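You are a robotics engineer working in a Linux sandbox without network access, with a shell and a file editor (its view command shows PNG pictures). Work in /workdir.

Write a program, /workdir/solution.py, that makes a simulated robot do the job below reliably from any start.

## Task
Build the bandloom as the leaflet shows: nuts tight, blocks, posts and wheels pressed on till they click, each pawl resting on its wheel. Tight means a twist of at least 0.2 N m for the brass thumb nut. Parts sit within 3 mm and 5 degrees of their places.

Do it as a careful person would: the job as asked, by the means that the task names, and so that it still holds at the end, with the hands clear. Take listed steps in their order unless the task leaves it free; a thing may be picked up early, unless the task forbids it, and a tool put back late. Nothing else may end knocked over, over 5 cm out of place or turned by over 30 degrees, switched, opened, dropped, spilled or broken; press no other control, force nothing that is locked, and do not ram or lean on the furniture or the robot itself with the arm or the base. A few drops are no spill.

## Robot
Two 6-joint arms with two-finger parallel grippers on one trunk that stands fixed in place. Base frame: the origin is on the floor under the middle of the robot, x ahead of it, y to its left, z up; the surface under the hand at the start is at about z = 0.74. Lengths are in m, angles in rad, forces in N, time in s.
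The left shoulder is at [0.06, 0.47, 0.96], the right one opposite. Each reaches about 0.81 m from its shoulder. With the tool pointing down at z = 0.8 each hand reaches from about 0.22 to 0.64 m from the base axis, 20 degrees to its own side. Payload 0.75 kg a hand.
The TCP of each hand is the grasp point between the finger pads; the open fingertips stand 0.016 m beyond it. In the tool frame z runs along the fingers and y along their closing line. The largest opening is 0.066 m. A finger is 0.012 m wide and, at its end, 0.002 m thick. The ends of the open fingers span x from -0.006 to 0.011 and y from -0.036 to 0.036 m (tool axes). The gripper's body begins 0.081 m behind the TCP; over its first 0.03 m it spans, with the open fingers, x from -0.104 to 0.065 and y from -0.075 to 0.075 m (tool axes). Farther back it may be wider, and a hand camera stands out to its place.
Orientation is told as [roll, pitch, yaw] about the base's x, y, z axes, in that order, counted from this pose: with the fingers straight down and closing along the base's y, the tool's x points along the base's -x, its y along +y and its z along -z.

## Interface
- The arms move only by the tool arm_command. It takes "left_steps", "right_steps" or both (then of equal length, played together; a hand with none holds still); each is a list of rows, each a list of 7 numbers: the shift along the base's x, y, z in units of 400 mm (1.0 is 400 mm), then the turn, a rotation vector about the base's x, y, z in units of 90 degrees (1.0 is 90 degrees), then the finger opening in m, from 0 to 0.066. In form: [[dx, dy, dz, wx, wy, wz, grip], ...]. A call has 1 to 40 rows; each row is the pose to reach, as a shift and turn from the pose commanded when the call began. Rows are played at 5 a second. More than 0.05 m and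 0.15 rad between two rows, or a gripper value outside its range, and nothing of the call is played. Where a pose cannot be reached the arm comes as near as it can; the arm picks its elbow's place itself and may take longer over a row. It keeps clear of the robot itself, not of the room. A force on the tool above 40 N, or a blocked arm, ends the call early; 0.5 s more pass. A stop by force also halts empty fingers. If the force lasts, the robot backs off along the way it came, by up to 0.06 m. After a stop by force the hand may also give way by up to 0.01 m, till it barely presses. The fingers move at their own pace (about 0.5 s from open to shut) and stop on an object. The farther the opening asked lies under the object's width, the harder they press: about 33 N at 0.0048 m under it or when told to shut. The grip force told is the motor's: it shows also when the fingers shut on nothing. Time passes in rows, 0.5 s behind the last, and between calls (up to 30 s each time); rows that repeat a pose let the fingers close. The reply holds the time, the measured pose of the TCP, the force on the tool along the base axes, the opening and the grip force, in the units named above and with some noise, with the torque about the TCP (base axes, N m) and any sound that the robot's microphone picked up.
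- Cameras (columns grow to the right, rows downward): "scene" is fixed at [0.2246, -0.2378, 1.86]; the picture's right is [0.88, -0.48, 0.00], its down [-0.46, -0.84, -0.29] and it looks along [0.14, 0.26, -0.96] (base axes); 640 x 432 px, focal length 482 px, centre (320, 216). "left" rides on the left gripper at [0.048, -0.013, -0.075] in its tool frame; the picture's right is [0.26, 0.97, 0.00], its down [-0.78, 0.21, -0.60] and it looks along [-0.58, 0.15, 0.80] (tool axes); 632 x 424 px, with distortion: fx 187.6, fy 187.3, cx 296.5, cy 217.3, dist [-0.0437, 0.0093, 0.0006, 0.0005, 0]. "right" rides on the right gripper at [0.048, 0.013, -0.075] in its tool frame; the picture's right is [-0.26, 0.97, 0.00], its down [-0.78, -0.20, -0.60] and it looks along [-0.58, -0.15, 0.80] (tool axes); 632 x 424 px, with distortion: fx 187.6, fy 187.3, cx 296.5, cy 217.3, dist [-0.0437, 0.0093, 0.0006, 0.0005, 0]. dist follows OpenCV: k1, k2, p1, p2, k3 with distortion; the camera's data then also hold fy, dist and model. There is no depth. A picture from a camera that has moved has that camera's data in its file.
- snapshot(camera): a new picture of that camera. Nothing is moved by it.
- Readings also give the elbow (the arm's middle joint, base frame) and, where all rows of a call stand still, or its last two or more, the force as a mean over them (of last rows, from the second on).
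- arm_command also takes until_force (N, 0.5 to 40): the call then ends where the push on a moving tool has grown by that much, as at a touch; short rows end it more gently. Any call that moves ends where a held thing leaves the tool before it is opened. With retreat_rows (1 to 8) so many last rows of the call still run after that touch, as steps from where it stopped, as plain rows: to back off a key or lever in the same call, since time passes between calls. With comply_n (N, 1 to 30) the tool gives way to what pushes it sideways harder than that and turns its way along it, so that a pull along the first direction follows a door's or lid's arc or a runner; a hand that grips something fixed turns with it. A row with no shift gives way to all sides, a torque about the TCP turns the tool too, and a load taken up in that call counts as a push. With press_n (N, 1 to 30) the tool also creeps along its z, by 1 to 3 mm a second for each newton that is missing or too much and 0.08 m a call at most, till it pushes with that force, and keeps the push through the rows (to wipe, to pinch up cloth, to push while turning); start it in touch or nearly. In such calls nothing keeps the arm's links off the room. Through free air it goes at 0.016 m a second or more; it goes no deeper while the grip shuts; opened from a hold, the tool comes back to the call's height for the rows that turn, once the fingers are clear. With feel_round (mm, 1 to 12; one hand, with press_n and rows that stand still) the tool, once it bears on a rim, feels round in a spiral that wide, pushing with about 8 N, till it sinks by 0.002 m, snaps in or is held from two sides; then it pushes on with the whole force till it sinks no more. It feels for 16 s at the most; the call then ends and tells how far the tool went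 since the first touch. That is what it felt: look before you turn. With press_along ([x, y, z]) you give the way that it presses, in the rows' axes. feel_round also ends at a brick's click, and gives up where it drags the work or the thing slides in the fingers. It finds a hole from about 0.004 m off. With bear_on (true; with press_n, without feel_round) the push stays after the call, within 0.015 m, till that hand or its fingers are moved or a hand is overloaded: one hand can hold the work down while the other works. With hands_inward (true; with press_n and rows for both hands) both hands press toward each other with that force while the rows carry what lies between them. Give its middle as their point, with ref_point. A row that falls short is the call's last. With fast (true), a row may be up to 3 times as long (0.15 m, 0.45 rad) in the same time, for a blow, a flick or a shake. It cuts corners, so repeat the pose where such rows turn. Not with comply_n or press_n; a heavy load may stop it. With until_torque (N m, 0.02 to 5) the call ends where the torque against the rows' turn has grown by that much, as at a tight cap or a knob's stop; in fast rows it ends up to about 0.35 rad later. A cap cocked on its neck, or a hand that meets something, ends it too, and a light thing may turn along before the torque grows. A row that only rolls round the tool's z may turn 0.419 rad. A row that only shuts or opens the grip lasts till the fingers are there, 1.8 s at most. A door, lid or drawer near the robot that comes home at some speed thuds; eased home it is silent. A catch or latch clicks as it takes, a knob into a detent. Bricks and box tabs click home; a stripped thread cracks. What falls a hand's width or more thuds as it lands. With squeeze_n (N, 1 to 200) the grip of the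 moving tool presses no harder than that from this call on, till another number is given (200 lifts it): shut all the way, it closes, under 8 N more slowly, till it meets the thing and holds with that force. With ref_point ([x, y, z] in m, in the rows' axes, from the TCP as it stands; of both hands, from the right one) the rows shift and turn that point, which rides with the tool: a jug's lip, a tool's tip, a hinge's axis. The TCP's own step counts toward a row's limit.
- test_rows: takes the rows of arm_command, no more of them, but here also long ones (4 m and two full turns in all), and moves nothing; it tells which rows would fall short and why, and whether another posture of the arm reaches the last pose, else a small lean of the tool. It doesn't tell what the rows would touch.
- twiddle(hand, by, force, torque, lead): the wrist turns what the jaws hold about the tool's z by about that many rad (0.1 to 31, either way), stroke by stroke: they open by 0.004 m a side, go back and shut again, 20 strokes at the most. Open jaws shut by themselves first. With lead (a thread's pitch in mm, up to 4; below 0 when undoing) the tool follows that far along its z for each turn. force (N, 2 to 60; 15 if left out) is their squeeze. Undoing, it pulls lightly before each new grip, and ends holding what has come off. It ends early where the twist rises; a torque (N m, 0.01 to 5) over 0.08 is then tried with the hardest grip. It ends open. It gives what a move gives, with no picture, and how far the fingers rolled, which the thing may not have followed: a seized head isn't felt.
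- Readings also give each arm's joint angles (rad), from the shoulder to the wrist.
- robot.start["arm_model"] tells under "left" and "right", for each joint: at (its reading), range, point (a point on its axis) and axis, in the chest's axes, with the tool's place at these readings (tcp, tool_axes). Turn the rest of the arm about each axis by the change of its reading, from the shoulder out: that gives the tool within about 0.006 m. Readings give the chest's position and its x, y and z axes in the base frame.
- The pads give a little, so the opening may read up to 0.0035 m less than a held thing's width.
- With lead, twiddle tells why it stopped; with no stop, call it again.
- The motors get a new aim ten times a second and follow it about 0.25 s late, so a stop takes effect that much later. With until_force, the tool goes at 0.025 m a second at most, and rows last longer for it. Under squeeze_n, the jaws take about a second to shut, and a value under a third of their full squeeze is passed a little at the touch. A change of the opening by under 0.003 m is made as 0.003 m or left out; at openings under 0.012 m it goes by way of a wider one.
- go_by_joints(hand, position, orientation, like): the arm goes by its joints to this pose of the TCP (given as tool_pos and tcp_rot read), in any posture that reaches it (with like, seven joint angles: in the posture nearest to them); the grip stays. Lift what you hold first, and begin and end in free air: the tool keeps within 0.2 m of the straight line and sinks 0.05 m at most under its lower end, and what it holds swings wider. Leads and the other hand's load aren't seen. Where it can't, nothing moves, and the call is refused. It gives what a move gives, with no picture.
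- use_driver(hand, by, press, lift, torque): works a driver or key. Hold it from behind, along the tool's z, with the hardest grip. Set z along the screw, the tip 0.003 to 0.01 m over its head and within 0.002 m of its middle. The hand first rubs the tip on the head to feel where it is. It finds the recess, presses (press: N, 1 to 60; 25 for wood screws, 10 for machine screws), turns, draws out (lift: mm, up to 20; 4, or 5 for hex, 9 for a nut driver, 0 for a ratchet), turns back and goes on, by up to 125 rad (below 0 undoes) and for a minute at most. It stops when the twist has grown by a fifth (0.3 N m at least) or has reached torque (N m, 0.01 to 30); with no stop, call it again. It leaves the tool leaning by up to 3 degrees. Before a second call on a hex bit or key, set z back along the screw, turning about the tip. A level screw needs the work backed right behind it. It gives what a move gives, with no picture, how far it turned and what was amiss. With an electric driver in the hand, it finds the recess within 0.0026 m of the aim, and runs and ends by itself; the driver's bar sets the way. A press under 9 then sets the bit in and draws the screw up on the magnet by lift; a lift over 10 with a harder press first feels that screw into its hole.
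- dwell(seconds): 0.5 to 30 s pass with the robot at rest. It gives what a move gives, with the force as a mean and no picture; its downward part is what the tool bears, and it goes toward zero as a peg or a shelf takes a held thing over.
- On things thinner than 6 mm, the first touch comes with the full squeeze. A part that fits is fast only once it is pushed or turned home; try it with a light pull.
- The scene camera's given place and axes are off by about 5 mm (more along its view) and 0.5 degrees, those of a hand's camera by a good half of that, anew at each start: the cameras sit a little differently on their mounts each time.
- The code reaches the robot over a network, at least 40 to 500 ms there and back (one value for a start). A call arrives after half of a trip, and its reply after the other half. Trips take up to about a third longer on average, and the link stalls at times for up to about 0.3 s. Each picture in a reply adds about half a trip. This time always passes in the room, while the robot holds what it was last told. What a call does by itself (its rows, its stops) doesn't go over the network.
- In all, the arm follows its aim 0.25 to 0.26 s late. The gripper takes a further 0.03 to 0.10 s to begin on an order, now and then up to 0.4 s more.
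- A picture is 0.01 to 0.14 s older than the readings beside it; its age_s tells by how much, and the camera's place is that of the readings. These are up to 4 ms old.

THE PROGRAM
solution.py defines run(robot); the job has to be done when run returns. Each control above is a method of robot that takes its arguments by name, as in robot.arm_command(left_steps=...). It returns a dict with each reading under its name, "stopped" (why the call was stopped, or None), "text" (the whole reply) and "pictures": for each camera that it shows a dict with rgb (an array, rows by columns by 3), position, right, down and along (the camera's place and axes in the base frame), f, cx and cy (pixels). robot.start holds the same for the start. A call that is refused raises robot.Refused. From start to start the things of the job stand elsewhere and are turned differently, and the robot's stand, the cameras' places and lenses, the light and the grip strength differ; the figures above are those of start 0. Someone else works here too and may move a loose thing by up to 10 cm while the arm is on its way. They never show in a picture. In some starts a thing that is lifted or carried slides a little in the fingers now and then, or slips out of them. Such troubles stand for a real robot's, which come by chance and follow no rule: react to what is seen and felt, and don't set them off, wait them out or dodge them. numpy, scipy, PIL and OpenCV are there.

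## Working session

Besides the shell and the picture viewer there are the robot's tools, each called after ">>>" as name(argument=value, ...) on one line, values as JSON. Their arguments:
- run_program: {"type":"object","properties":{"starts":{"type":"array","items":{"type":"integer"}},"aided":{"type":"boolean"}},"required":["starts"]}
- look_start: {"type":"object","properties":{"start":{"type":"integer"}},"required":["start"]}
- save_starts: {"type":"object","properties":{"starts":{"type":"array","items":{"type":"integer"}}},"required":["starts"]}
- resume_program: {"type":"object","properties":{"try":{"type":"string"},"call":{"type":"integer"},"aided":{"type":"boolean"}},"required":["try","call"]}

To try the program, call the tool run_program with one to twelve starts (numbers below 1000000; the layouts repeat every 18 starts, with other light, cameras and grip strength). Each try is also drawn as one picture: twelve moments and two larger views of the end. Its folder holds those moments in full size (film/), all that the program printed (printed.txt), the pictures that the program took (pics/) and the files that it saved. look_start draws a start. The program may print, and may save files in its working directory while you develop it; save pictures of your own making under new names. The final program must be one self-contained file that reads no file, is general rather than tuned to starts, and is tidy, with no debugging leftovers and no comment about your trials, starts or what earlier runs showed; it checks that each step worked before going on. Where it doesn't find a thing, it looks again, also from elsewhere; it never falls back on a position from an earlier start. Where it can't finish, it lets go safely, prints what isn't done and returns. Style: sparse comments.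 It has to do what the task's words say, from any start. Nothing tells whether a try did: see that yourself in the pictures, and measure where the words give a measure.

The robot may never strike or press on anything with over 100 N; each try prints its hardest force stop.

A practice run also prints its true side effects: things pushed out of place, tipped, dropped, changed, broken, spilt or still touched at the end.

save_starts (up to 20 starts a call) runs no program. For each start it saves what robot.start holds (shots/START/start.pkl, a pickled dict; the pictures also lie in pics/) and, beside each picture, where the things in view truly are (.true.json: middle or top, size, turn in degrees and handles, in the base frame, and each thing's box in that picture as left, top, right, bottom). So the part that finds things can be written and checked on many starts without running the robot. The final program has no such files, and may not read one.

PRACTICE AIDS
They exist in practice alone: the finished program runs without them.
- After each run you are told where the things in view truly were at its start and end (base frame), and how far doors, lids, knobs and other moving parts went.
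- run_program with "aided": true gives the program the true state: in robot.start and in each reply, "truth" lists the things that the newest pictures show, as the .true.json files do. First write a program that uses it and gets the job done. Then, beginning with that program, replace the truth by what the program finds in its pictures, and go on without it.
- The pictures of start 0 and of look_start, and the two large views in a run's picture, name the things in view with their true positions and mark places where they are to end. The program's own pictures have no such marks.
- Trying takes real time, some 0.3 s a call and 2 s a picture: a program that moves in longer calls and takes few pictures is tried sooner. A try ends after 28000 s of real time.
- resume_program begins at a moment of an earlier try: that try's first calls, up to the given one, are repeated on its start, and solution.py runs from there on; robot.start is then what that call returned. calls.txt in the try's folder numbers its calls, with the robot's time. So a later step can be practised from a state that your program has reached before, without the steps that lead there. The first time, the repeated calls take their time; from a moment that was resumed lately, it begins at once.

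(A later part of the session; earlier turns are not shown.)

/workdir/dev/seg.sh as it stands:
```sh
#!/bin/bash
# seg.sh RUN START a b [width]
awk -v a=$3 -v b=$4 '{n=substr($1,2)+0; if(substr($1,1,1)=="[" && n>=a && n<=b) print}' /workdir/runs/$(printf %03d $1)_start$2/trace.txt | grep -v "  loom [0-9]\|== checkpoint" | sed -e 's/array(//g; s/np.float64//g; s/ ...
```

```bash
cd /workdir; for s in 58 64 71 68 63 69; do echo "== $s"; grep -n -i "mishap\|site " runs/047_start$s/trace.txt | sed -e 's/array(//g; s/np.float64//g; s/  */ /g' | cut -c1-170 | head -45; done
```

```text
== 58
48:[147] site 3.573591589774084 0 -61 21 -80 30 0 stretch 19.326220731197168 0.32447611322020764 ['nut', 'nut', 'block']
65:[164] == checkpoint 163 site cpu 89
67:[166] site 2.8646444314375206 0 -61 21 -80 30 0 stretch 19.27376397491258 0.3212682351633438 ['nut', 'block']
77:[177] MISHAP the nut slipped out
86:[192] site 2.8602824656868826 0 -61 21 -80 30 0 stretch 19.073374932072223 0.3172181593409129 ['block', 'nut']
103:[210] == checkpoint 209 site cpu 98
105:[212] site 2.1555437463324036 0 -61 21 -80 30 0 stretch 19.017716930401463 0.3142292482321838 ['nut']
122:[228] == checkpoint 227 site cpu 102
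124:[230] site 1.4611061011954132 0 -61 21 -80 30 0 stretch 18.90068288569242 0.3083887585274269 []
129:[244] == checkpoint 242 site cpu 103
131:[246] site 3.057615677631461 0 -61 21 -20 -10 0 stretch 0.5241184219416921 0.1640541281045801 []
136:[258] == checkpoint 256 site cpu 105
138:[260] site 5.001972083885796 0 -61 21 -10 -10 0 stretch 0.24970227028348663 0.1965105285923354 []
143:[274] == checkpoint 272 site cpu 106
145:[276] site 0.32410129944334 -70 -76 8 0 0 0 stretch 0.16148877032347125 0.16148877032347125 []
639:[1125] MISHAP no block is to be found
656:[1158] MISHAP no block is to be found
749:[1302] MISHAP the wheel slipped out
892:[1541] MISHAP no wheel is to be found
929:[1605] MISHAP no wheel is to be found
966:[1670] MISHAP no wheel is to be found
1003:[1738] MISHAP no wheel is to be found
1034:[1792] MISHAP no wheel is to be found
1071:[1860] MISHAP no wheel is to be found
1108:[1927] MISHAP no wheel is to be found
1139:[1984] MISHAP no wheel is to be found
1163:[2030] MISHAP no wheel is to be found
1200:[2098] MISHAP no wheel is to be found
1217:[2132] MISHAP no wheel is to be found
1254:[2199] MISHAP no wheel is to be found
1291:[2264] MISHAP no wheel is to be found
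1328:[2329] MISHAP no wheel is to be found
1365:[2397] MISHAP no wheel is to be found
1404:[2466] MISHAP no wheel is to be found
== 64
56:[157] site 2.4714274239699434 0 19 21 -90 -10 0 stretch 5.968258357952606 0.009121998331633956 ['nut', 'wheel']
73:[172] == checkpoint 171 site cpu 82
75:[174] site 1.7706647376452245 0 19 21 -90 -10 0 stretch 5.902576804818546 0.006703720983183507 ['wheel']
92:[191] == checkpoint 190 site cpu 87
94:[193] site 1.0701227622562013 0 19 21 -90 -10 0 stretch 5.9021386227023065 0.006734720384415813 []
99:[205] == checkpoint 203 site cpu 88
101:[207] site 0.011343050687276618 -70 -76 8 0 0 0 stretch 0.011343050687276618 0.011343050687276618 []
175:[286] MISHAP the nut is not where it was
227:[355] MISHAP the nut does not come tight
302:[568] MISHAP the nut does not come tight
639:[1127] MISHAP no block is to be found
656:[1161] MISHAP no block is to be found
687:[1217] MISHAP no block is to be found
731:[1294] MISHAP the fingers missed the block
747:[1316] MISHAP the fingers missed the block
774:[1362] MISHAP the fingers missed the block
801:[1411] MISHAP the fingers missed the block
817:[1432] MISHAP the fingers missed the block
874:[1546] MISHAP no block is to be found
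906:[1604] MISHAP the fingers missed the block
922:[1629] MISHAP the fingers missed the block
938:[1652] MISHAP the fingers missed the block
954:[1674] MISHAP the fingers missed the block
970:[1695] MISHAP the fingers missed the block
986:[1721] MISHAP the fingers missed the block
1002:[1743] MISHAP the fingers missed the block
== 71
12:[73] site 3.1162280655955157 -70 34 8 -20 -40 0 stretch 0.5848088472634678 0.6966131666000629 ['post']
29:[88] == checkpoint 87 site cpu 44
31:[90] site 2.4151795230185735 -70 34 8 -20 -40 0 stretch 0.5880027931213183 0.6998699268220094 []
36:[101] == checkpoint 99 site cpu 46
38:[103] site 1.4546267510708235 -70 -76 8 0 0 0 stretch 0.7546267510708237 0.7546267510708237 ['block']
55:[118] == checkpoint 117 site cpu 49
57:[120] site 0.7566743007836858 -70 -76 8 0 0 0 stretch 0.7566743007836858 0.7566743007836858 []
452:[821] MISHAP the block is not where it was
814:[1268] MISHAP no way to move the post
832:[1290] MISHAP the fingers missed the post
850:[1311] MISHAP the fingers missed the post
862:[1324] MISHAP the post cannot be got at
867:[1325] MISHAP the post cannot be got at
872:[1326] MISHAP the post cannot be got at
877:[1327] MISHAP the post cannot be got at
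882:[1328] MISHAP the post cannot be got at
887:[1329] MISHAP the post cannot be got at
892:[1330] MISHAP the post cannot be got at
897:[1331] MISHAP the post cannot be got at
902:[1332] MISHAP the post cannot be got at
907:[1333] MISHAP the post cannot be got at
912:[1334] MISHAP the post cannot be got at
917:[1335] MISHAP the post cannot be got at
922:[1336] MISHAP the post cannot be got at
== 68
19:[86] site 6.144926122157472 0 -61 21 -90 10 0 stretch 66.0690009642148 2.900328797186386 ['nut', 'nut', 'wheel']
36:[101] == checkpoint 100 site cpu 65
38:[103] site 5.44859851493579 0 -61 21 -90 10 0 stretch 66.45417073017613 2.9135902899984853 ['nut', 'wheel']
55:[119] == checkpoint 118 site cpu 69
57:[121] site 4.752706575174394 0 -61 21 -90 10 0 stretch 66.64889173781107 2.9204642356583794 ['wheel']
74:[138] == checkpoint 137 site cpu 74
76:[140] site 4.051223728040496 0 -61 21 -90 10 0 stretch 66.70091237079947 2.919718099451962 []
81:[154] == checkpoint 152 site cpu 76
83:[156] site 3.313107052581421 -70 -76 8 0 0 0 stretch 3.313107052581421 3.313107052581421 []
488:[892] MISHAP the beam does not go in
743:[1221] MISHAP the fingers missed the wheel
844:[1365] MISHAP no way to move the pawl
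1053:[1614] MISHAP the heddle is not in its place
1104:[1671] MISHAP the heddle is not in its place
== 63
12:[77] site 8.31731148661396 0 -61 21 -30 100 0 stretch 102.65974646732127 5.7996992262575375 ['nut', 'nut']
29:[95] == checkpoint 94 site cpu 43
31:[97] site 7.627226928916198 0 -61 21 -30 100 0 stretch 102.94360652538035 5.809614668559775 ['nut']
48:[112] == checkpoint 111 site cpu 48
50:[114] site 6.9170912126028 0 -61 21 -30 100 0 stretch 102.844317246155 5.799478952246378 []
55:[128] == checkpoint 126 site cpu 49
57:[130] site 6.311955423588177 -70 -76 8 0 0 0 stretch 5.937760327251816 5.937760327251816 []
140:[222] MISHAP the nut is not where it was
== 69
12:[76] site 2.4970608569868498 0 -61 21 -60 20 0 stretch 6.186498590884403 0.1440786441733794 ['nut', 'wheel']
29:[92] == checkpoint 91 site cpu 50
31:[94] site 1.7990577459794972 0 -61 21 -60 20 0 stretch 6.199245340553112 0.14607553316602695 ['wheel']
48:[112] == checkpoint 111 site cpu 56
50:[114] site 1.1004861076858252 0 -61 21 -60 20 0 stretch 6.208889134583268 0.14750389487235496 []
55:[125] == checkpoint 123 site cpu 57
57:[127] site 0.222835006607689 -70 -76 8 0 0 0 stretch 0.222835006607689 0.222835006607689 []
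866:[1404] MISHAP the post is not where it was
```

```bash
cd /workdir; cat src/i_eyes.py
```

```text
# ---------------------------------------------------------------- moving about and looking

LEANS = [(0, 0, 0)] + [(t * np.cos(a), t * np.sin(a), 0) for t in (0.3, 0.6, 0.85) for a in np.arange(8) * PI / 4]
STANCES = (expm(LEANS)[:, None] @ ROUND[::2, :3, :3] @ DOWN).reshape(-1, 3, 3)
RESTING, HELD = (0.001, 0.001, 0.0004, 0.02, 0.02, 0.04), (0.0015, 0.0003, 0.0012, 0.02, 0.05, 0.02)
NEAR, FAR = np.array([0.24, -0.56]), np.array([0.77, 0.84])


class Mishap(Exception):
    """Something did not go as meant."""


class Stuck(Mishap):
    """No grasp will do."""


class Blocked(Mishap):
    """No route will do."""


class Eyes:
    """The arms with their cameras, and what is known of the table. The mat is the first of the things."""

    def __init__(self, robot):
        self.robot, self.heard = robot, []
        self.arms = [Arm(robot, side, self.heard) for side in ('left', 'right')]
        self.things, self.loom, self.still, self.duds, self.scene = [], [], [], [], None
        self.rng, self.failures, self.trying, self.shunned = np.random.default_rng(0), 0, None, []

    @property
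    def base(self):
        return self.loom[0]

    @property
    def held(self):
        return [arm.held for arm in self.arms if arm.held][:1]

    def other(self, arm):
        return self.arms[arm.sign > 0]

    def loose(self, kind=None):
        return [t for t in self.things if t.kind in ([kind] if kind else KINDS) and t not in self.loom and not t.in_hand]

    def room(self, *without, arm=None, floor=TABLE):
        return Room([t for t in self.things if t not in without and not t.in_hand], self.other(arm).solids() if arm else (), floor)

    def scenery(self):
        return self.things + [Thing(LIMBS[shape], T) for arm in self.arms for shape, T in [(RAIL, arm.tool())] + hand_solids(arm.tool(), arm.gap)[1:]]

    def check(self, arm):
        """After a move: notes where the held part is, and whether it is still there."""
        thing = arm.held
        if thing:
            thing.T = arm.tool() @ arm.hold
            if arm.gap < 0.6 * arm.width or 'left the tool' in str(arm.stopped):
                thing.T = rested(thing.kind, thing.T, self.things)
                arm.held, arm.load, arm.stopped, thing.in_hand, thing.lost = None, 0.0, 'empty', False, True
                raise Mishap(f'the {thing.kind.name} slipped out')
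        if arm.stopped:
            raise Mishap(f'the {arm.side} arm stopped: {arm.stopped}')

    def travel(self, arm, T, grip=None, floor=TABLE, first=False):
        """Takes the tool to T; unless this arm has to go first, the other one makes way if need be."""
        arm.bias, arm.unsure, arm.watching, arm.gap = np.eye(4), True, False, arm.gap if grip is None else grip
        path = route(arm, arm.joints(T), self.room(arm=arm, floor=floor))
        if path is None and not first:
            self.park(self.other(arm), first=True)
            return self.travel(arm, T, grip, floor, True)
        if path is None:
            raise Blocked(f'no way for the {arm.side} arm')
        arm.glide(path, grip=grip)
        self.check(arm)
        if norm((arm.tool() - T)[:3, 3]) > 0.009 and norm(arm.force) < 12:
            log('say', 'ADRIFT', arm.side, mm(diff(arm.tool(), T)))  #dbg
            arm.aim, arm.adrift = arm.q + arm.lead(arm.q, 0), 1.0
            self.line(arm, T)

    def line(self, arm, T, speed=0.01, **how):
        arm.glide(list(arm.joints(between(arm.tool(), T, np.array([0.5, 1])))), speed, **how)
        self.check(arm)

    def settle(self, arm, T, tolerance=0.0008, tries=3):
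        arm.settle(arm.joints(T), tolerance, tries)
        self.check(arm)

    def park(self, arm, floor=TABLE, first=False):
        T = pose(expm(-1.1 * arm.sign * EZ) @ DOWN, (0.18, 0.23 * arm.sign, 1.0))
        if not arm.held and norm(arm.tool()[:3, 3] - T[:3, 3]) > 0.03:
            self.travel(arm, T, None, floor, first)
        if not arm.held and arm.adrift:
            arm.go_by_joints(arm.joints(T))

    def overview(self):
        """A picture from the scene camera."""
        view = View(self.robot.snapshot(camera='scene')['pictures']['scene'])
        view.T = self.scene.T if self.scene else view.T
        view.cover([solid for arm in self.arms for solid in arm.solids()])
        return view

    def tour(self, arm, spots, count, height, seen=None, variety=0.3, face=EZ):
        """Pictures of the spots from so many places, with the hand above the height; `seen` adds up how well each was shown."""
        seen, views = np.zeros(len(spots)) if seen is None else seen, []
        hand = np.concatenate([apply(T, shape.corners) for shape, T in hand_solids(np.eye(4), WIDEST)])
        R, own = STANCES[self.rng.integers(len(STANCES), size=4000)], spots[np.argsort(-arm.sign * spots[:, 1])[:len(spots) * 3 // 5 + 1]]
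        xy = own[self.rng.integers(len(own), size=len(R)), :2] + self.rng.normal(0.06 * face[:2], 0.04, (len(R), 2))
        T = pose(R, np.c_[xy, height + 0.02 - (R[:, 2] @ hand.T).min(1) + self.rng.exponential(0.03, len(R)) * (height < 0.82)])
        T = T[(slack(arm.joints(T)) > 0.08) & (T[:, 0, 3] > 0.24)][:1200]
        shown, rays = arm.shows(T, spots)
        far = np.linalg.norm(rays, axis=2)
        worth = shown * (0.02 - rays @ face).clip(0) / far * (0.2 / far.clip(0.12)) ** 2 * min(1, len(spots) / 100 + 0.2)
        room, q, novelty = self.room(arm=arm), arm.joints(T), np.full(len(T), 1.5)
        self.park(self.other(arm))
        while len(views) < count and novelty.any():
            i = np.argmax((1 - np.exp(-worth)) @ np.exp(-seen) * novelty ** variety + 1e-9 * novelty)
            novelty[i] = 0
            if room.clearance(hand_solids(T[i], WIDEST), 0.025) >= 0.025:
                self.travel(arm, T[i], WIDEST, height)
                views.append(arm.snapshot())
                seen += worth[i] * views[-1].open_to(spots, [t.solid for t in self.loom])
                novelty = np.minimum(novelty, np.linalg.norm((q - q[i]) * (1, 1, 1, 1, 1.3, 0.5), axis=1))
        self.park(arm, height)
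        return views

    def survey(self):
        """Finds the mat and the base, calibrates the arms by them, and finds the parts."""
        for arm in self.arms:
            arm.go_by_joints(arm.joints(pose(expm(-1.1 * arm.sign * EZ) @ DOWN, (0.18, 0.23 * arm.sign, 1.0))))
        scene = self.scene = self.overview()
        mat, plate, leaflet = find_layout([scene])
        self.things = [mat, leaflet]
        spots = apply(mat.T, grid(np.arange(-0.17, 0.18, 0.04), np.arange(-0.43, 0.46, 0.04), [0.005]))
        seen, views = np.zeros(len(spots)), []
        for arm in self.arms:
            own = self.tour(arm, spots, 6, 0.86, seen, 1)
            fit_mount(arm, own)
            align_roughly(arm, [arm.locate(v) for v in own], scene, mat, plate)
            views += own
        mat, plate, _ = find_layout([scene] + [v.arm.locate(v) for v in views])
        for sigmas in ((9, 8, 7, 6, 5, 4), (4, 3, 3, 2, 2, 1.5)):
            calibrate(self.arms, [v.arm.locate(v) for v in views], scene, [mat, plate], [plate], sigmas)
        log('say', 'survey fits %.2f %.2f' % (rate(mat, views, [plate]), rate(plate, views, [])))  #dbg
        if min(rate(mat, views, [plate]), rate(plate, views, [])) < 0.47:
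            raise Mishap('the pictures do not agree on the mat and the base')
        self.loom = [max((Thing(BASE, T) for T in plate.T @ HALF_TURN), key=lambda base: rate(base, views, []))]
        self.things = [mat, leaflet, self.base] + [Thing(kind, mat.T @ T) for kind, T in FITTINGS]
        spots = apply(mat.T, grid(np.arange(-0.21, 0.24, 0.04), np.arange(-0.53, 0.66, 0.04), [0.005]))
        spots = spots[level_at(self.things, spots) < MAT + 0.005]
        seen = np.zeros(len(spots))
        views += self.tour(self.arms[1], spots[spots[:, 1] < mat.T[1, 3] + 0.1], 8, 0.835)
        views += self.tour(self.arms[0], spots[spots[:, 1] > mat.T[1, 3] - 0.1], 5, 0.86)
        for sigmas in ((3, 2, 2, 1.5, 1.2, 1), (3, 2.5, 2, 1.5, 1.5, 1.2)):
            calibrate(self.arms, views, scene, [mat, self.base] + [t for t in self.loose() if t.fit > 0.52], self.things, sigmas)
            for thing, (_, T) in zip(self.things[3:], FITTINGS):
                thing.T = mat.T @ T
            self.things = [t for t in self.things if t.merit > 0.05]
            for thing in self.loose():
                refine(thing, best_views(views + [scene], thing, self.things, 6)[0], self.things)
            find(KINDS[1:], views + [scene], self.things, NEAR, FAR)
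        for thing in self.loose():
            thing.lost = thing.merit < 0.04
        if self.lacking():
            self.search(self.lacking())
        self.still = self.loose()
        log('survey', self, views)  #dbg

    def find_loom(self, view, reach):
        """Seeks the loom within the reach of where it was, and moves it if it fits clearly better elsewhere."""
        def fitted(motion):
            loom = [Thing(t.kind, motion @ t.T) for t in self.loom]
            count, fit = adjust([(view, t) for t in loom[:3]], [loom], spread(FLAT), (4, 3, 2, 2, 1.5, 1.2), others + loom)[2].T
            return count @ fit / (count.sum() + 20), loom

        centre, others = pose(p=self.base.T[:3, 3]), [t for t in self.scenery() if t not in self.loom]
        step = 0.012 if hasattr(view, 'arm') else reach
        motions = (pose(p=box_of(reach, step))[:, None] @ centre @ turn(EZ, np.arange(-7, 8) * reach) @ inv(centre)).reshape(-1, 4, 4)
        shifts = box_of(step / 2, 0.003)
        i, j = best_of(sum(edge_scores(view, t.shape, motions @ t.T, shifts, 3, 80) for t in self.loom[:3]))
        (kept, near), (fit, far) = fitted(np.eye(4)), fitted(moved(motions[i], shifts[j]))
        loom = far if fit > kept + 0.05 else near
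        log('say', '  loom fit %.2f %.2f' % (kept, fit), mm(diff(loom[0].T, self.base.T)))  #dbg
        if hasattr(view, 'arm') or abs(loom[0].T - self.base.T)[:2].max(0) @ (0.15, 0, 0, 1) > 0.004:
            for thing, found in zip(self.loom, loom):
                thing.T = found.T

    def marks(self, views, free=()):
        return [t for t in self.things if t.kind in (SHEET, BASE) or t in free or t.kind in KINDS and not t.in_hand and not t.lost
                and min(norm(t.centre - v.T[:3, 3]) for v in views) < 0.12 + t.shape.radius]

    def align(self, views, *free):
        """Fits the views, the loom and the free things to one another. Returns how well the loom fits."""
        marks = self.marks(views, free)
        prior = spread(*[(0.0015, 0.006)] * len(views), (0.001, 0.001, 0.0002, 0.001, 0.001, 0.005), *[RESTING] * len(free))
        fits = adjust([(v, t) for t in marks for v in views], [[v] for v in views] + [self.loom] + [[t] for t in free], prior,
                      (3, 2.5, 2, 1.5, 1.2, 1), self.scenery())[2].reshape(len(marks), len(views), 2)
        for thing, (count, fit) in zip(marks, np.swapaxes(fits, 1, 2)):
            thing.fit = count @ fit / (count.sum() + 8)
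        log('look', self, views, marks)  #dbg
        count, fit = fits[[t in self.loom[:3] for t in marks]].reshape(-1, 2).T
        log('say', '  loom %d %.2f' % (count.sum(), count @ fit / (count.sum() + 1)))  #dbg
        return (count @ fit + 30) / (count.sum() + 30)

    def watch(self, arm, tools):
        """Takes the idle hand to where it sees the held part from another side, and is clear of the working arm at these poses."""
        idle, shape, n = self.other(arm), arm.held.shape, 15000
        room = Room([t for t in self.things if not t.in_hand], [solid for U in tools for solid in arm.solids(arm.joints(U))])
        P = apply(tools[1] @ arm.hold, self.rng.choice(shape.skin(shape.radius / 5), 40))
        R = expm(self.rng.normal(0, (0.7, 0.7, 0), (n, 3))) @ expm(self.rng.uniform(-PI, PI, (n, 1)) * EZ) @ DOWN
        spots = apply(idle.eye(), unit(self.rng.uniform((-0.8, -0.7, 1), (0.8, 0.7, 1), (n, 3))) * self.rng.uniform(0.11, 0.3, (n, 1)))
        T = pose(R, P.mean(0) - (R @ spots[..., None])[..., 0])
        T = T[(slack(idle.joints(T)) > 0.1) & (T[:, 2, 2] < -0.2) & (T[:, 0, 3] > 0.22)]
        outline = apply(T, np.r_[PALM_POINTS, grid([0], (-0.04, 0.04), (-0.03, 0.016))])
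        gaps = KDTree(room.middles).query(outline, distance_upper_bound=0.05)[0]
        T = T[np.minimum(gaps, outline[..., 2] - MAT).min(1) > 0.036]
        shown, rays = idle.shows(T, P)
        worth = shown * np.sum(np.cross(unit(rays), unit(P - (tools[1] @ arm.eye())[:3, 3])) ** 2, -1) / np.sum(rays ** 2, -1).clip(0.02)
        screens = [t.solid for t in self.loom if overlap(t, arm.held) > -0.15] + arm.solids(arm.joints(tools[1]))[1:-1]
        best = 2.0, None
        for i in np.argsort(-worth.mean(1))[:150]:
            if worth[i].mean() > best[0]:
                hidden = np.any([screen.hides(apply(inv(U), P), apply(inv(U), P[0] - rays[i, 0]), -0.001) for screen, U in screens], 0)
                merit = np.mean(worth[i] * ~hidden)
                if merit > best[0] and room.clearance(hand_solids(T[i], WIDEST) + idle.solids(idle.joints(T[i]))[-2:-1], 0.025) >= 0.025:
                    best = merit, T[i]
        log('say', '  watch', len(T), '%.1f' % best[0], best[1] is not None and (mm(apply(best[1], idle.eye()[:3, 3]) - P.mean(0), 0), 'lean %.2f' % angle(best[1][:3, 2], -EZ)))  #dbg
        if best[1] is not None:
            with contextlib.suppress(Blocked):
                self.travel(idle, best[1], WIDEST, first=True)
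                view = self.picture(idle)
                before = view.T
                idle.watching = orient(view, self.loom, self.scenery()) > 0.42
                idle.bias = view.T @ inv(before)

    def picture(self, arm):
        """A picture from the hand's camera, with what the other arm hides marked in it."""
        view = arm.snapshot()
        view.cover([solid for solid in self.other(arm).solids() if solid[0] in (PALM, FOREARM)])
        return view

    def look(self, arm, *free):
        """Takes pictures, and corrects by them where the hand is, the free things, and the part in the hand."""
        views = [self.picture(a) for a in (arm, self.other(arm)) if a is arm or a.watching]
        before = [t.T for t in views + list(free)]
        if arm.unsure:
            orient(views[0], self.marks(views[:1], free), self.scenery())
            arm.unsure = False
        if self.align(views, *free) < 0.42:
            for t, T in zip(views + list(free), before):
                t.T = T
            self.find_loom(views[0], 0.024)
            self.align(views, *free)
        for view, T in zip(views, before):
            view.arm.bias = view.T @ inv(T) @ view.arm.bias
        for thing in free:
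            sharpen(thing, views, self.scenery(), spread(RESTING))
        if arm.held:
            self.look_in_hand(arm, views)
        return views

    def look_in_hand(self, arm, views):
        """Fits the held part to the views; if they do not bear it out, tries how it may have slid in the fingers."""
        def possible(found):
            return found.shape.distance(apply(inv(found.T) @ tool, [TIP - 0.005 * EZ]))[0] < 0.005 and max(overlap(found, t) for t in self.loom) < 0.004

        thing, tool, scenery, sigmas = arm.held, arm.tool(), self.scenery(), (6, 5, 4, 3, 2, 1.5, 1.2, 1)
        R, T = tool[:3, :3], tool @ arm.hold
        motion = np.block([[R, np.cross(R.T, apply(T, thing.kind.centre) - apply(tool, TIP)).T], [0 * R, R]])
        if thing.kind is HEDDLE:
            # The hand's own camera looks along the heddle and cannot tell where it is held.
            motion[:3] -= 0.8 * np.outer(T[:3, 0], T[:3, 0]) @ motion[:3]
            T = lengthwise(fitted(thing, T, views, scenery, motion @ spread(HELD) @ motion.T), views, [t for t in scenery if t is not thing]) if views[1:] else T
        prior = motion @ spread(HELD) @ motion.T
        found = fitted(thing, T, views, scenery, prior, sigmas)
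        if found.fit < 0.57:
            turns = grid((0, -0.2, 0.2) if thing.kind.round or thing.kind is PAWL else (0,), np.arange(-0.64, 0.65, 0.08), [0])
            poses = tool @ pose(expm(turns), TIP) @ pose(p=-TIP) @ arm.hold
            shifts = grid(np.arange(-5, 6), [0], np.arange(-5, 6)) * 0.0025 @ R.T
            scores = sum(edge_scores(view, thing.shape, poses, shifts, 3, 80) for view in views)
            slid = [fitted(thing, moved(poses[i], shifts[np.argmax(scores[i])]), views, scenery, prior, sigmas) for i in np.argsort(-scores.max(1))[:5]]
            found = fittest([found] + [t for t in slid if t.fit > found.fit + 0.12 / len(views) and possible(t)])
        thing.T, thing.fit = thing.kind.nearest(found.T, T), found.fit
        sharpen(thing, views, scenery, prior)
        log('hold', self, views, diff(inv(tool) @ thing.T, arm.hold), thing.fit)  #dbg
        arm.hold = inv(tool) @ thing.T

    def lacking(self):
        return [kind for kind in KINDS if sum(t.kind is kind for t in self.things) < kind.count]

    def gather(self, lo, hi, count, height, level=MAT + 0.02, marks=None, face=EZ):
        """About so many pictures of the level between two corners, from the way it faces, each arm taking those on its side."""
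        spots, views = grid(*[np.linspace(a, b, int((b - a) / 0.04) + 2) for a, b in zip(lo, hi)], [level]), []
        for arm in self.arms:
            side = (spots[:, 1] - 0.03) * arm.sign
            own = spots[side > -0.08 if hi[1] - lo[1] > 0.15 else np.full(len(side), side.mean() > 0)]
            views += self.tour(arm, own, int(np.ceil(count * len(own) / len(spots))), height, face=face) if len(own) else []
        for view in views:
            orient(view, marks or self.marks([view]), self.things)
        return views

    def search(self, kinds):
        """Looks over the whole table for the lacking parts of these kinds; a doubtful find has to bear a closer look."""
        views = self.gather(NEAR, FAR, 12, MAT + 0.1) + [self.overview()]
        for _ in range(3):
            known = len(self.things)
            find(kinds, views, self.things, NEAR - 0.05, FAR + 0.05, 0.3, self.duds)
            log('say', 'search', [(t.kind.name, t.centre, round(t.merit, 2)) for t in self.things[known:]])  #dbg
            refuted = [t.centre for t in self.things[known:] if t.merit < 0.04 and not self.refind(t, 1)]
            self.duds += refuted * 2
            if not refuted:
                return

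    def refind(self, thing, stages=2):
        """Seeks a lost thing where it was, then farther round; till then it stays an obstacle. Tells whether it was found."""
        kind, views, options, others = thing.kind, [], [], [t for t in self.things if t is not thing]
        for reach, count, doubt, level in ((0.02, 4, 0, thing.centre[2]), (0.11, 5, 0.1, MAT + 0.02))[:stages]:
            lo, hi = (np.clip(thing.centre[:2] + sign * (reach + kind.shape.radius / 2), NEAR, FAR) for sign in (-1, 1))
            views += self.gather(lo, hi, count, level + 0.055 + kind.shape.radius / 4, level)
            more = others[:]
            find([kind], views + [self.overview()], more, lo - 0.05, hi + 0.05, doubt, self.duds)
            options = more[len(others):] + seek_near(thing, views, others, max(0.5 - 0.015 * self.failures, 0.4))
            log('say', 'refind', kind.name, reach, [(t.centre, round(t.fit, 2), round(t.merit, 2)) for t in options])  #dbg
            if options:
                break
        self.things = others + [fittest(options)] if options else others
        return bool(options)

    def follow_mat(self):
        """If the mat has slid, moves it with all that rests on it."""
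        mat = self.things[0]
        found = fitted(mat, mat.T, [self.scene], self.things, spread(FLAT), (6, 4, 3, 2, 1.5, 1.2))
        if found.fit > 0.55 and not alike(SHEET, found.T, mat.T, 0.0018):
            log('say', '  mat slid', mm(diff(found.T, mat.T)))  #dbg
            motion = found.T @ inv(mat.T)
            for thing in [t for t in self.things if not t.in_hand and level_at([mat], t.centre) > TABLE]:
                thing.T = motion @ thing.T

    def take_stock(self):
        """With both hands out of the way, sees what has moved since the last time, and finds whatever is lost."""
        def tones_at(view, P):
            return tones(sample(cv2.blur(view.rgb, (2, 2)), view.project(P))) / (0.14, 0.1, 0.35)

        for arm in sorted(self.arms, key=lambda arm: not arm.watching):
            self.park(arm)
        old, self.scene, before = self.scene, self.overview(), {t: t.T for t in self.still}
        self.follow_mat()
        self.find_loom(self.scene, 0.04)
        for thing in [t for t in self.loose() if t in before]:
            P, Q = (apply(T, thing.shape.skin(0.004)) for T in (thing.T, before[thing]))
            shown = self.scene.open_to(P, in_front(old, thing, self.things)) & old.open_to(Q)
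            if shown.any() and np.mean(abs(tones_at(self.scene, P[shown]) - tones_at(old, Q[shown])).max(1) > 1) > 0.45:
                thing.lost = True
        for thing in [t for t in self.loose() if t.lost and not self.held]:
            log('say', 'lost', thing.kind.name, thing.centre)  #dbg
            if not self.refind(thing):
                self.search([thing.kind])
        self.still = self.loose()
```

```bash
cd /workdir; dev/seg.sh 47 58 1240 1330 160; echo; dev/seg.sh 47 58 1050 1240 140 | head -90
```

```text
[1240] hover 0.1 -0.3 18.8 -0.4 2.1 0.1
[1241] tap 0.6 0.7 12.2 0.4 -2.9 2.4 [-1.6 2.5 0.5]
[1242] tap 0.6 -1.0 5.0 1.6 -1.9 -0.9 [ 0.1 -1. -0.5]
[1243] tap 0.2 -0.1 1.8 3.0 -7.4 1.8 [-1.2 3.2 2.9]
[1245] hold -0.2 0.0 -0.5 -0.4 19.2 5.4 fit 0.63 0.59 0.59
[1245] in -0.4 -0.4 2.4 5.9 8.7 0.1
[1246] press 8 0.8 0.7 -0.3 [ 1.1 -1.4 9.3]
[1247] press 12 0.8 0.7 -0.5 [ 2.6 -5.1 12.5]
[1248] press 16 0.7 0.5 -0.5 [ 3.8 -5. 13.7]
[1249] press 20 0.7 0.5 -0.5 [ 4.1 -5.4 15.3]
[1250] press 24 0.8 0.6 -0.6 [ 2.9 -4.9 17.3]
[1251] press 28 0.7 0.5 -0.7 [ 3.6 -6.3 19.7]
[1252] >> arm_command heard: snap
[1252] press 32 0.7 0.8 -1.4 [ 6.5 -9.8 22.7]
[1260] loom fit 0.75 0.75 -0.6 -0.2 0.0 0.1 -0.0 5.9
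[1260] plan wheel 4.1 ['R31', 'L31']
[1262] orient 0.71 0.71 27 0.7 0.4 -0.8 4.3 -1.3 -1.1
[1262] seen 0.6 0.3 -1.0 20.4 -4.3 -3.5 fit 0.65
[1264] seen 0.4 -0.1 -0.4 16.8 -6.1 -8.1 fit 0.66
[1270] close right wheel miss 0.8 -1.4 0.1 3.3 3.1 -0.8 gap 29.6 30.8 29.9
[1272] hold 0.6 -1.0 0.6 1.3 6.8 -0.1 fit 0.75
[1272] plan wheel 3.9 ['R30', 'L31']
[1274] hold 0.0 -0.0 -0.2 -2.3 -2.5 -0.0 fit 0.67
[1276] across fit 0.61
[1282] close left wheel miss -0.7 2.1 -2.1 -2.8 0.6 0.9 gap 28.1 30.8 30.1
[1287] hold -3.0 0.7 9.4 -0.0 -20.1 0.3 fit 0.63
[1287] plan wheel 1.5 ['L28']
[1290] orient 0.58 0.61 59 -2.4 -1.1 -1.2 -6.0 -9.1 3.6
[1290] hold -0.0 0.1 0.2 0.2 -21.6 0.5 fit 0.63
[1290] watch 124 20.8 ('-9 -164 95', 'lean 0.72')
[1292] orient 0.62 0.63 38 -1.2 -0.3 -0.4 3.5 -3.8 3.8
[1295] hold 0.2 0.0 0.1 0.2 0.4 -5.1 fit 0.62 0.50 0.55
[1299] hover 0.1 -17.1 -0.9 -2.5 -0.5 2.3
[1300] tap 0.1 -14.7 -2.4 -4.1 3.2 -7.9 [-1.3 -0.2 -1. ]
[1301] tap -0.7 -14.8 -1.4 -10.6 4.9 -14.9 [-2.2 0.5 -0.2]
[1302] >> arm_command stopped in row 14 (left hand): the held thing left the tool; the commanded pose is now the measured one 
[1302] MISHAP the wheel slipped out
[1303] >> arm_command heard: thud, thud
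[1308] loom fit 0.75 0.75 1.4 0.2 -0.0 0.1 0.0 6.3
[1308] lost wheel [0.2898 0.289 0.7611]
[1319] orient 0.50 0.51 27 -2.5 -2.4 -0.7 9.6 -8.6 -7.8
[1319] orient 0.54 0.56 23 -2.2 -0.9 -0.7 -7.5 -7.6 1.4
[1319] orient 0.66 0.66 45 -0.0 -2.5 -1.1 -3.8 -5.1 5.2
[1319] orient 0.62 0.62 60 -1.2 -1.6 -0.2 -2.3 0.0 2.7
[1320] near 0.23 0.23 10 5 -3 -441 353 -161
[1320] refind wheel 0.02 []

[1050] hold 0.3 0.1 -0.5 13.8 7.9 4.9 fit 0.65
[1052] across fit 0.64
[1058] close left block miss 0.6 1.7 0.4 -3.9 1.4 -2.7 gap 13.0 13.4 29.9
[1062] hold 2.3 -0.3 0.2 21.7 0.1 5.3 fit 0.61
[1062] plan block 0.2 ['L13']
[1064] orient 0.70 0.70 47 -2.8 0.8 -1.6 -2.2 -9.0 -0.8
[1064] hold 0.8 0.2 0.1 2.3 83.4 -6.0 fit 0.58
[1064] watch 74 17.1 ('-86 -173 109', 'lean 0.77')
[1066] orient 0.68 0.68 48 -0.9 1.3 -0.3 6.6 2.7 0.5
[1069] hold -1.5 0.7 0.2 -14.4 -98.3 -7.1 fit 0.60 0.51 0.65
[1073] hover -0.4 -0.4 19.2 -4.1 1.3 -1.7
[1074] tap 1.0 0.4 12.1 1.6 -2.2 -2.8 [-0.2 0.4 -0.8]
[1075] tap 1.0 0.3 4.7 3.1 -5.1 4.1 [ 1.7 -1.4 0.7]
[1076] tap 0.9 0.7 0.9 6.0 -5.8 0.5 [-0.2 -0.3 7. ]
[1078] hold 0.3 -0.1 -0.4 9.0 19.1 -7.1 fit 0.61 0.57 0.57
[1078] in -0.3 -0.1 2.2 -1.2 11.9 9.2
[1079] press 8 1.0 0.8 -0.2 [ 1.1 -1.9 10.1]
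[1080] press 12 0.8 0.6 -0.1 [ 3.1 -4.1 11.9]
[1081] press 16 0.8 0.5 -0.2 [ 3.8 -3.4 12. ]
[1082] press 20 0.8 0.4 -0.3 [ 3.4 -3.8 14.8]
[1083] press 24 0.7 0.2 -0.4 [ 3.6 -4.5 16.8]
[1084] press 28 0.7 -0.0 -0.4 [ 3.9 -3.8 17.7]
[1085] >> arm_command heard: snap
[1085] press 32 0.8 0.2 -1.3 [ 7.4 -7.2 19.2]
[1092] loom fit 0.75 0.75 1.3 -0.5 0.0 0.1 -0.1 4.2
[1124] orient 0.61 0.61 25 1.2 1.3 -0.0 -1.3 1.3 0.5
[1124] orient 0.55 0.56 12 5.8 6.1 0.8 -3.0 6.1 -8.1
[1124] orient 0.68 0.68 73 -0.9 -0.2 -0.1 -1.0 -4.1 -1.0
[1124] orient 0.66 0.67 59 -0.1 -1.1 0.8 3.5 -2.0 0.8
[1124] orient 0.63 0.63 10 -1.5 2.6 3.5 3.5 -10.4 -4.2
[1124] orient 0.67 0.67 22 1.2 -0.9 -0.5 8.4 3.8 -1.4
[1124] orient 0.70 0.70 51 -0.0 -0.7 -0.8 -4.0 3.1 -1.2
[1124] orient 0.62 0.62 22 5.3 6.3 2.1 -1.2 5.2 -10.7
[1124] orient 0.78 0.79 43 -0.9 0.8 -0.7 3.2 -0.8 -2.1
[1124] orient 0.79 0.79 38 -0.6 0.5 -0.5 0.0 4.7 -3.3
[1124] orient 0.70 0.70 25 -0.6 -0.9 0.3 2.0 3.9 -2.8
[1124] orient 0.75 0.75 28 -0.1 2.4 0.1 -4.3 -1.6 -3.2
[1124] orient 0.78 0.78 34 -0.4 -0.3 -0.4 -0.2 5.5 -4.8
[1124] orient 0.73 0.74 39 0.4 0.9 -0.2 1.6 1.0 0.9
[1125] search []
[1125] MISHAP no block is to be found
[1126] loom fit 0.75 0.75 -0.1 0.0 0.0 0.1 -0.1 -0.3
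[1157] orient 0.65 0.65 13 0.9 2.8 0.0 -0.0 -1.6 -1.8
[1157] orient 0.65 0.65 62 -0.5 -1.7 0.5 6.8 -4.9 0.1
[1157] orient 0.67 0.67 30 -2.4 1.3 1.3 -0.9 -5.8 -1.6
[1157] orient 0.58 0.58 14 6.1 7.1 1.2 -4.7 6.2 -7.3
[1157] orient 0.66 0.66 29 3.0 1.3 2.4 1.0 3.8 -8.0
[1157] orient 0.70 0.71 18 -0.9 0.9 1.0 -0.6 -3.2 0.3
[1157] orient 0.67 0.67 56 -0.1 -0.5 0.0 -1.6 -1.9 -0.0
[1157] orient 0.63 0.64 19 3.7 5.7 0.5 -1.5 -0.2 -5.8
[1157] orient 0.76 0.76 38 -0.2 1.2 0.2 -1.7 3.3 -3.9
[1157] orient 0.74 0.75 24 -1.2 -0.2 0.1 2.0 2.6 -3.3
[1157] orient 0.76 0.76 27 -1.1 0.3 -0.6 3.8 -1.9 -1.5
[1157] orient 0.69 0.69 30 -0.4 0.4 -1.1 3.3 1.8 -1.0
[1157] orient 0.75 0.75 34 0.5 0.9 -0.2 -2.1 5.9 -5.4
[1157] orient 0.71 0.72 30 0.6 1.6 0.4 -2.5 0.8 -0.1
[1158] search []
[1158] MISHAP no block is to be found
[1159] loom fit 0.74 0.74 0.0 0.0 0.0 0.1 -0.1 0.2
[1191] orient 0.56 0.57 15 1.1 -0.2 0.9 5.0 0.6 -0.3
[1191] orient 0.55 0.56 10 1.4 3.9 1.7 1.7 4.2 1.0
[1191] orient 0.61 0.61 38 0.3 -0.8 1.5 4.3 -1.9 -4.0
[1191] orient 0.67 0.67 68 -1.1 -1.0 -0.1 1.7 -3.6 4.4
[1191] orient 0.66 0.66 20 -0.8 1.3 0.4 -4.9 -1.5 1.3
[1191] orient 0.53 0.54 11 3.5 8.0 -2.1 -8.8 -1.2 -7.8
[1191] orient 0.68 0.68 15 -0.0 2.5 0.0 1.5 -2.0 1.1
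[1191] orient 0.63 0.63 16 3.5 1.1 2.0 1.1 3.9 -6.7
[1191] orient 0.73 0.73 31 0.8 1.9 0.4 -3.8 4.9 -5.8
[1191] orient 0.76 0.76 43 -1.1 1.1 -0.6 2.4 -0.7 -2.5
[1191] orient 0.76 0.76 35 -0.0 0.8 -0.5 -2.8 5.0 -4.1
[1191] orient 0.70 0.71 28 -1.4 -0.0 -1.0 1.8 5.9 -5.8
[1191] orient 0.75 0.75 25 -0.4 1.8 -0.4 -0.3 -2.7 -1.2
[1191] orient 0.74 0.74 41 0.4 1.3 0.5 1.2 1.6 -1.7
[1192] search [('block', [ 0.4098, -0.3044, 0.7502]), (-0.04))]
[1203] orient 0.61 0.61 8 0.1 0.5 0.4 1.3 2.1 -5.0
[1203] orient 0.67 0.68 15 -0.1 1.1 1.1 -2.4 2.1 -6.6
[1203] orient 0.49 0.49 5 -0.3 0.6 -0.7 2.1 -0.1 -2.7
[1203] orient 0.67 0.67 11 0.0 0.8 1.3 2.1 5.2 1.0
[1204] near 0.69 0.69 0 -0 1 -2 -6 -22
[1204] refind block 0.02 [([ 0.41 , -0.3049, 0.751 ]), (0.69), (0.07)), ([ 0.41 , -0.3048, 0.7511]), (0.69), 1.0)]
[1204] plan block 3.5 ['R12', 'L13']
[1206] orient 0.74 0.74 39 -0.0 1.1 0.4 1.1 3.8 -1.7
[1206] seen -0.0 -0.2 0.0 10.5 1.0 -5.8 fit 0.68
[1208] seen -0.3 -0.3 0.2 10.0 19.6 4.0 fit 0.67
[1214] close right block miss 0.7 -0.5 0.2 2.7 1.5 0.2 gap 11.2 11.8 29.9
[1216] hold 3.3 -0.7 -0.0 4.3 2.7 -4.6 fit 0.66
[1216] plan block 2.7 ['R11', 'L13']
[1218] hold 0.1 -0.2 -0.1 -13.2 -1.0 7.2 fit 0.64
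[1220] across fit 0.64
[1226] close left block miss 3.1 2.4 -0.4 -4.3 7.6 8.0 gap 13.0 13.4 30.2
```

```bash
cd /workdir/dev; sed -n 1,60p zz.py; ls ../runs/047_start58/look12[6-9]* ../runs/047_start58/look130*; sed -n 1,75p ../src/h_plan.py
```

```text
# zz.py RUN:start:n ... : zoom around the tool tip, plain and overlaid
from z import *
r=int(os.environ.get('R',70));ims=[]
for a in sys.argv[1:]:
    run,s,n=a.split(':');ims.append(zoom(run+':'+s,int(n),r,int(os.environ.get('W',300))/2/r,gamma=.75))
mont([i[0] for i in ims]+[i[1] for i in ims],'/tmp/a.png',len(ims))
../runs/047_start58/look1262.pkl
../runs/047_start58/look1264.pkl
../runs/047_start58/look1272.pkl
../runs/047_start58/look1274.pkl
../runs/047_start58/look1276.pkl
../runs/047_start58/look1287.pkl
../runs/047_start58/look1290.pkl
../runs/047_start58/look1295.pkl


# ---------------------------------------------------------------- planning grasps

TIP = np.array([3.9, 0, 15.8]) * MM
BITES = {0.002: 0.5, 0.005: 0.1, 0.009: 0.0}
SPARE, BACK = 0.005, 0.035
PRESSED = BLOCK, POST, WHEEL
RAISED = np.radians([45, 30, 54, 63, 72])
WEDGE = Shape().solid(np.concatenate([FINGERS[0].hulls[0] / MM + (0, y, 0) for y in (0, SPARE / MM)])).done()
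WEDGE_EDGES = np.concatenate([np.linspace(a, b, 10) for a, b in (((9, 0, 16), (17, 5, -27)), ((-1, 0, 16), (-16, 4, -27)),
                                                                 ((9, 7, 16), (17, 25, -27)), ((-1, 7, 16), (-16, 23, -27)))]) * MM
PALM_POINTS = np.float32(np.r_[grid((-25, 28), (-75, -35, 35, 75), [-70]), grid((-118, -70), (-24, 24), [-88]), grid([67], (-25, 25), [-70])] * MM)
# Where a part is passed on: at best low and far from the table's edge, in case it drops.
MEETINGS = np.array([pose(expm(w), (x, -0.07 - 0.04 * (w[0] > 0), z))
                     for x, z in sorted(grid((0.47, 0.42, 0.37), (0.84, 0.87, 0.91, 0.95)), key=lambda place: place[1] - place[0])
                     for w in ((0, 0, 0), (0.3, 0, 0), (0, -0.4, 0), (0, 0.4, 0), (-0.3, 0, 0), (0, 0, 0.4), (0, 0, -0.4))])


class Goal:
    """Where a part belongs in the base's frame, and the way it goes in and how deep.

    play is how far it may stand out when it is let go, slides whether it is free along y.
    out, aside and spin tell how it was last seen to stand.
    """

    def __init__(self, kind, T, depth, way=-EZ):
        self.kind, self.T, self.depth, self.way = kind, T, depth * MM, way
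        self.thing, self.done, self.clicked, self.presses, self.out, self.aside, self.spin = None, False, False, 0, 0.0, 0.0, 0.0
        self.play, self.slides = {NUT: 0.008, BLOCK: 0.009, HEDDLE: 0.008}.get(kind, 0.0045), kind in (BLOCK, POST, HEDDLE)

    def admits(self, T):
        """Whether a part at this pose in the base's frame is in its place, or as far in as it gets before it is driven home."""
        off = diff(self.kind.nearest(T, self.T), self.T).reshape(2, 3)
        (self.aside, tilt), (self.out, self.spin) = np.linalg.norm(np.cross(off, self.way), axis=1), -off @ self.way
        log('say', '  placed', mm(off), self.kind.name)  #dbg
        aside = norm(off[0] * (1, 0.5, 0)) if self.kind in (BLOCK, POST) else self.aside
        return (aside < (0.0023 if self.kind is HEDDLE else 0.003) and tilt * self.kind.shape.radius < 0.005 and abs(self.spin) < 0.25
                and -0.003 < self.out < (0.009 if self.kind in (NUT, PAWL, *PRESSED) else 0.003))

    def station(self, planner, base, room):
        way = base.T[:3, :3] @ self.way
        station = Station(planner, self.poses(base), room, -way * (self.depth + 0.006), way, {NUT: 100, BLOCK: 3, POST: 3}.get(self.kind, 0.6))
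        station.cost[..., planner.widths < 0.02] += np.inf if self.kind is NUT else 0
        station.cost[..., planner.widths > 0.02] += 1.5 if self.kind in (BLOCK, POST) else 0
        station.cost += np.maximum(RAISED - 0.8, 0)[:, None] * 2 if self.kind is PAWL else 0
        return station

    def poses(self, base):
        """The poses in which the part may be let go: a pawl raised, the bobbin half way down its spindle."""
        turns = turn(EZ, RAISED) if self.kind is PAWL else self.kind.same
        return base.T @ self.T @ at_mm(z=22 * (self.kind is BOBBIN)) @ turns


def goals():
    """The parts' places, in the leaflet's order."""
    across, ends, sides = turn(EZ, PI / 2), (-1, 1), (1, -1)
    return [Goal(PLAIN, at_mm(0, MID + 82) @ turn(EZ, PI), 21), Goal(EARED, at_mm(0, MID - 82), 21),
            *[Goal(NUT, at_mm(0, MID + 40 * s, 16.6), 11.2) for s in sides],
            *[Goal(BRACE, at_mm(55 * e, MID, 30) @ across, 20) for e in ends],
            *[Goal(BEAM, at_mm(115 * e, MID, 51) @ UPRIGHT, 30) for e in ends],
            *[Goal(BLOCK, at_mm(115 * e, MID + 82 * s, 74.8), 17.3) for s in sides for e in ends],
            *[Goal(WHEEL, at_mm(115 * e, MID - 92.5, 51) @ UPRIGHT, 14.6, EY) for e in ends],
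            *[Goal(PAWL, at_mm(82 * e, MID - 96.5, 79.5) @ UPRIGHT @ turn(EY, PI * (e < 0)), 16.5, EY) for e in ends],
            *[Goal(POST, at_mm(0, MID + 82 * s, 49.8), 11.7) for s in sides],
            Goal(BOBBIN, at_mm(70, 95.6, 27.5), 24), Goal(HEDDLE, at_mm(0, MID, 99.2) @ across, 14)]


@functools.cache
def grasps(kind):
    """Tool poses in the part's frame, one for each set that its symmetry makes alike, with their widths and costs."""
    rows, skin, tip = [], kind.shape.skin(0.003), TIP * (0.2 if kind is NUT else 0.8, 1, 1)
    for (p, axis, width), (bite, cost) in itertools.product(kind.pinches, BITES.items()):
        poses = (pose(swing(EY, axis), p) @ turn(EY, np.arange(24) * PI / 12)[:, None] @ HALF_TURN @ pose(p=bite * EZ - tip)).reshape(-1, 4, 4)
        lever = norm(np.cross(kind.centre - p, axis))ls: cannot access '../runs/047_start58/look130*': No such file or directory
```

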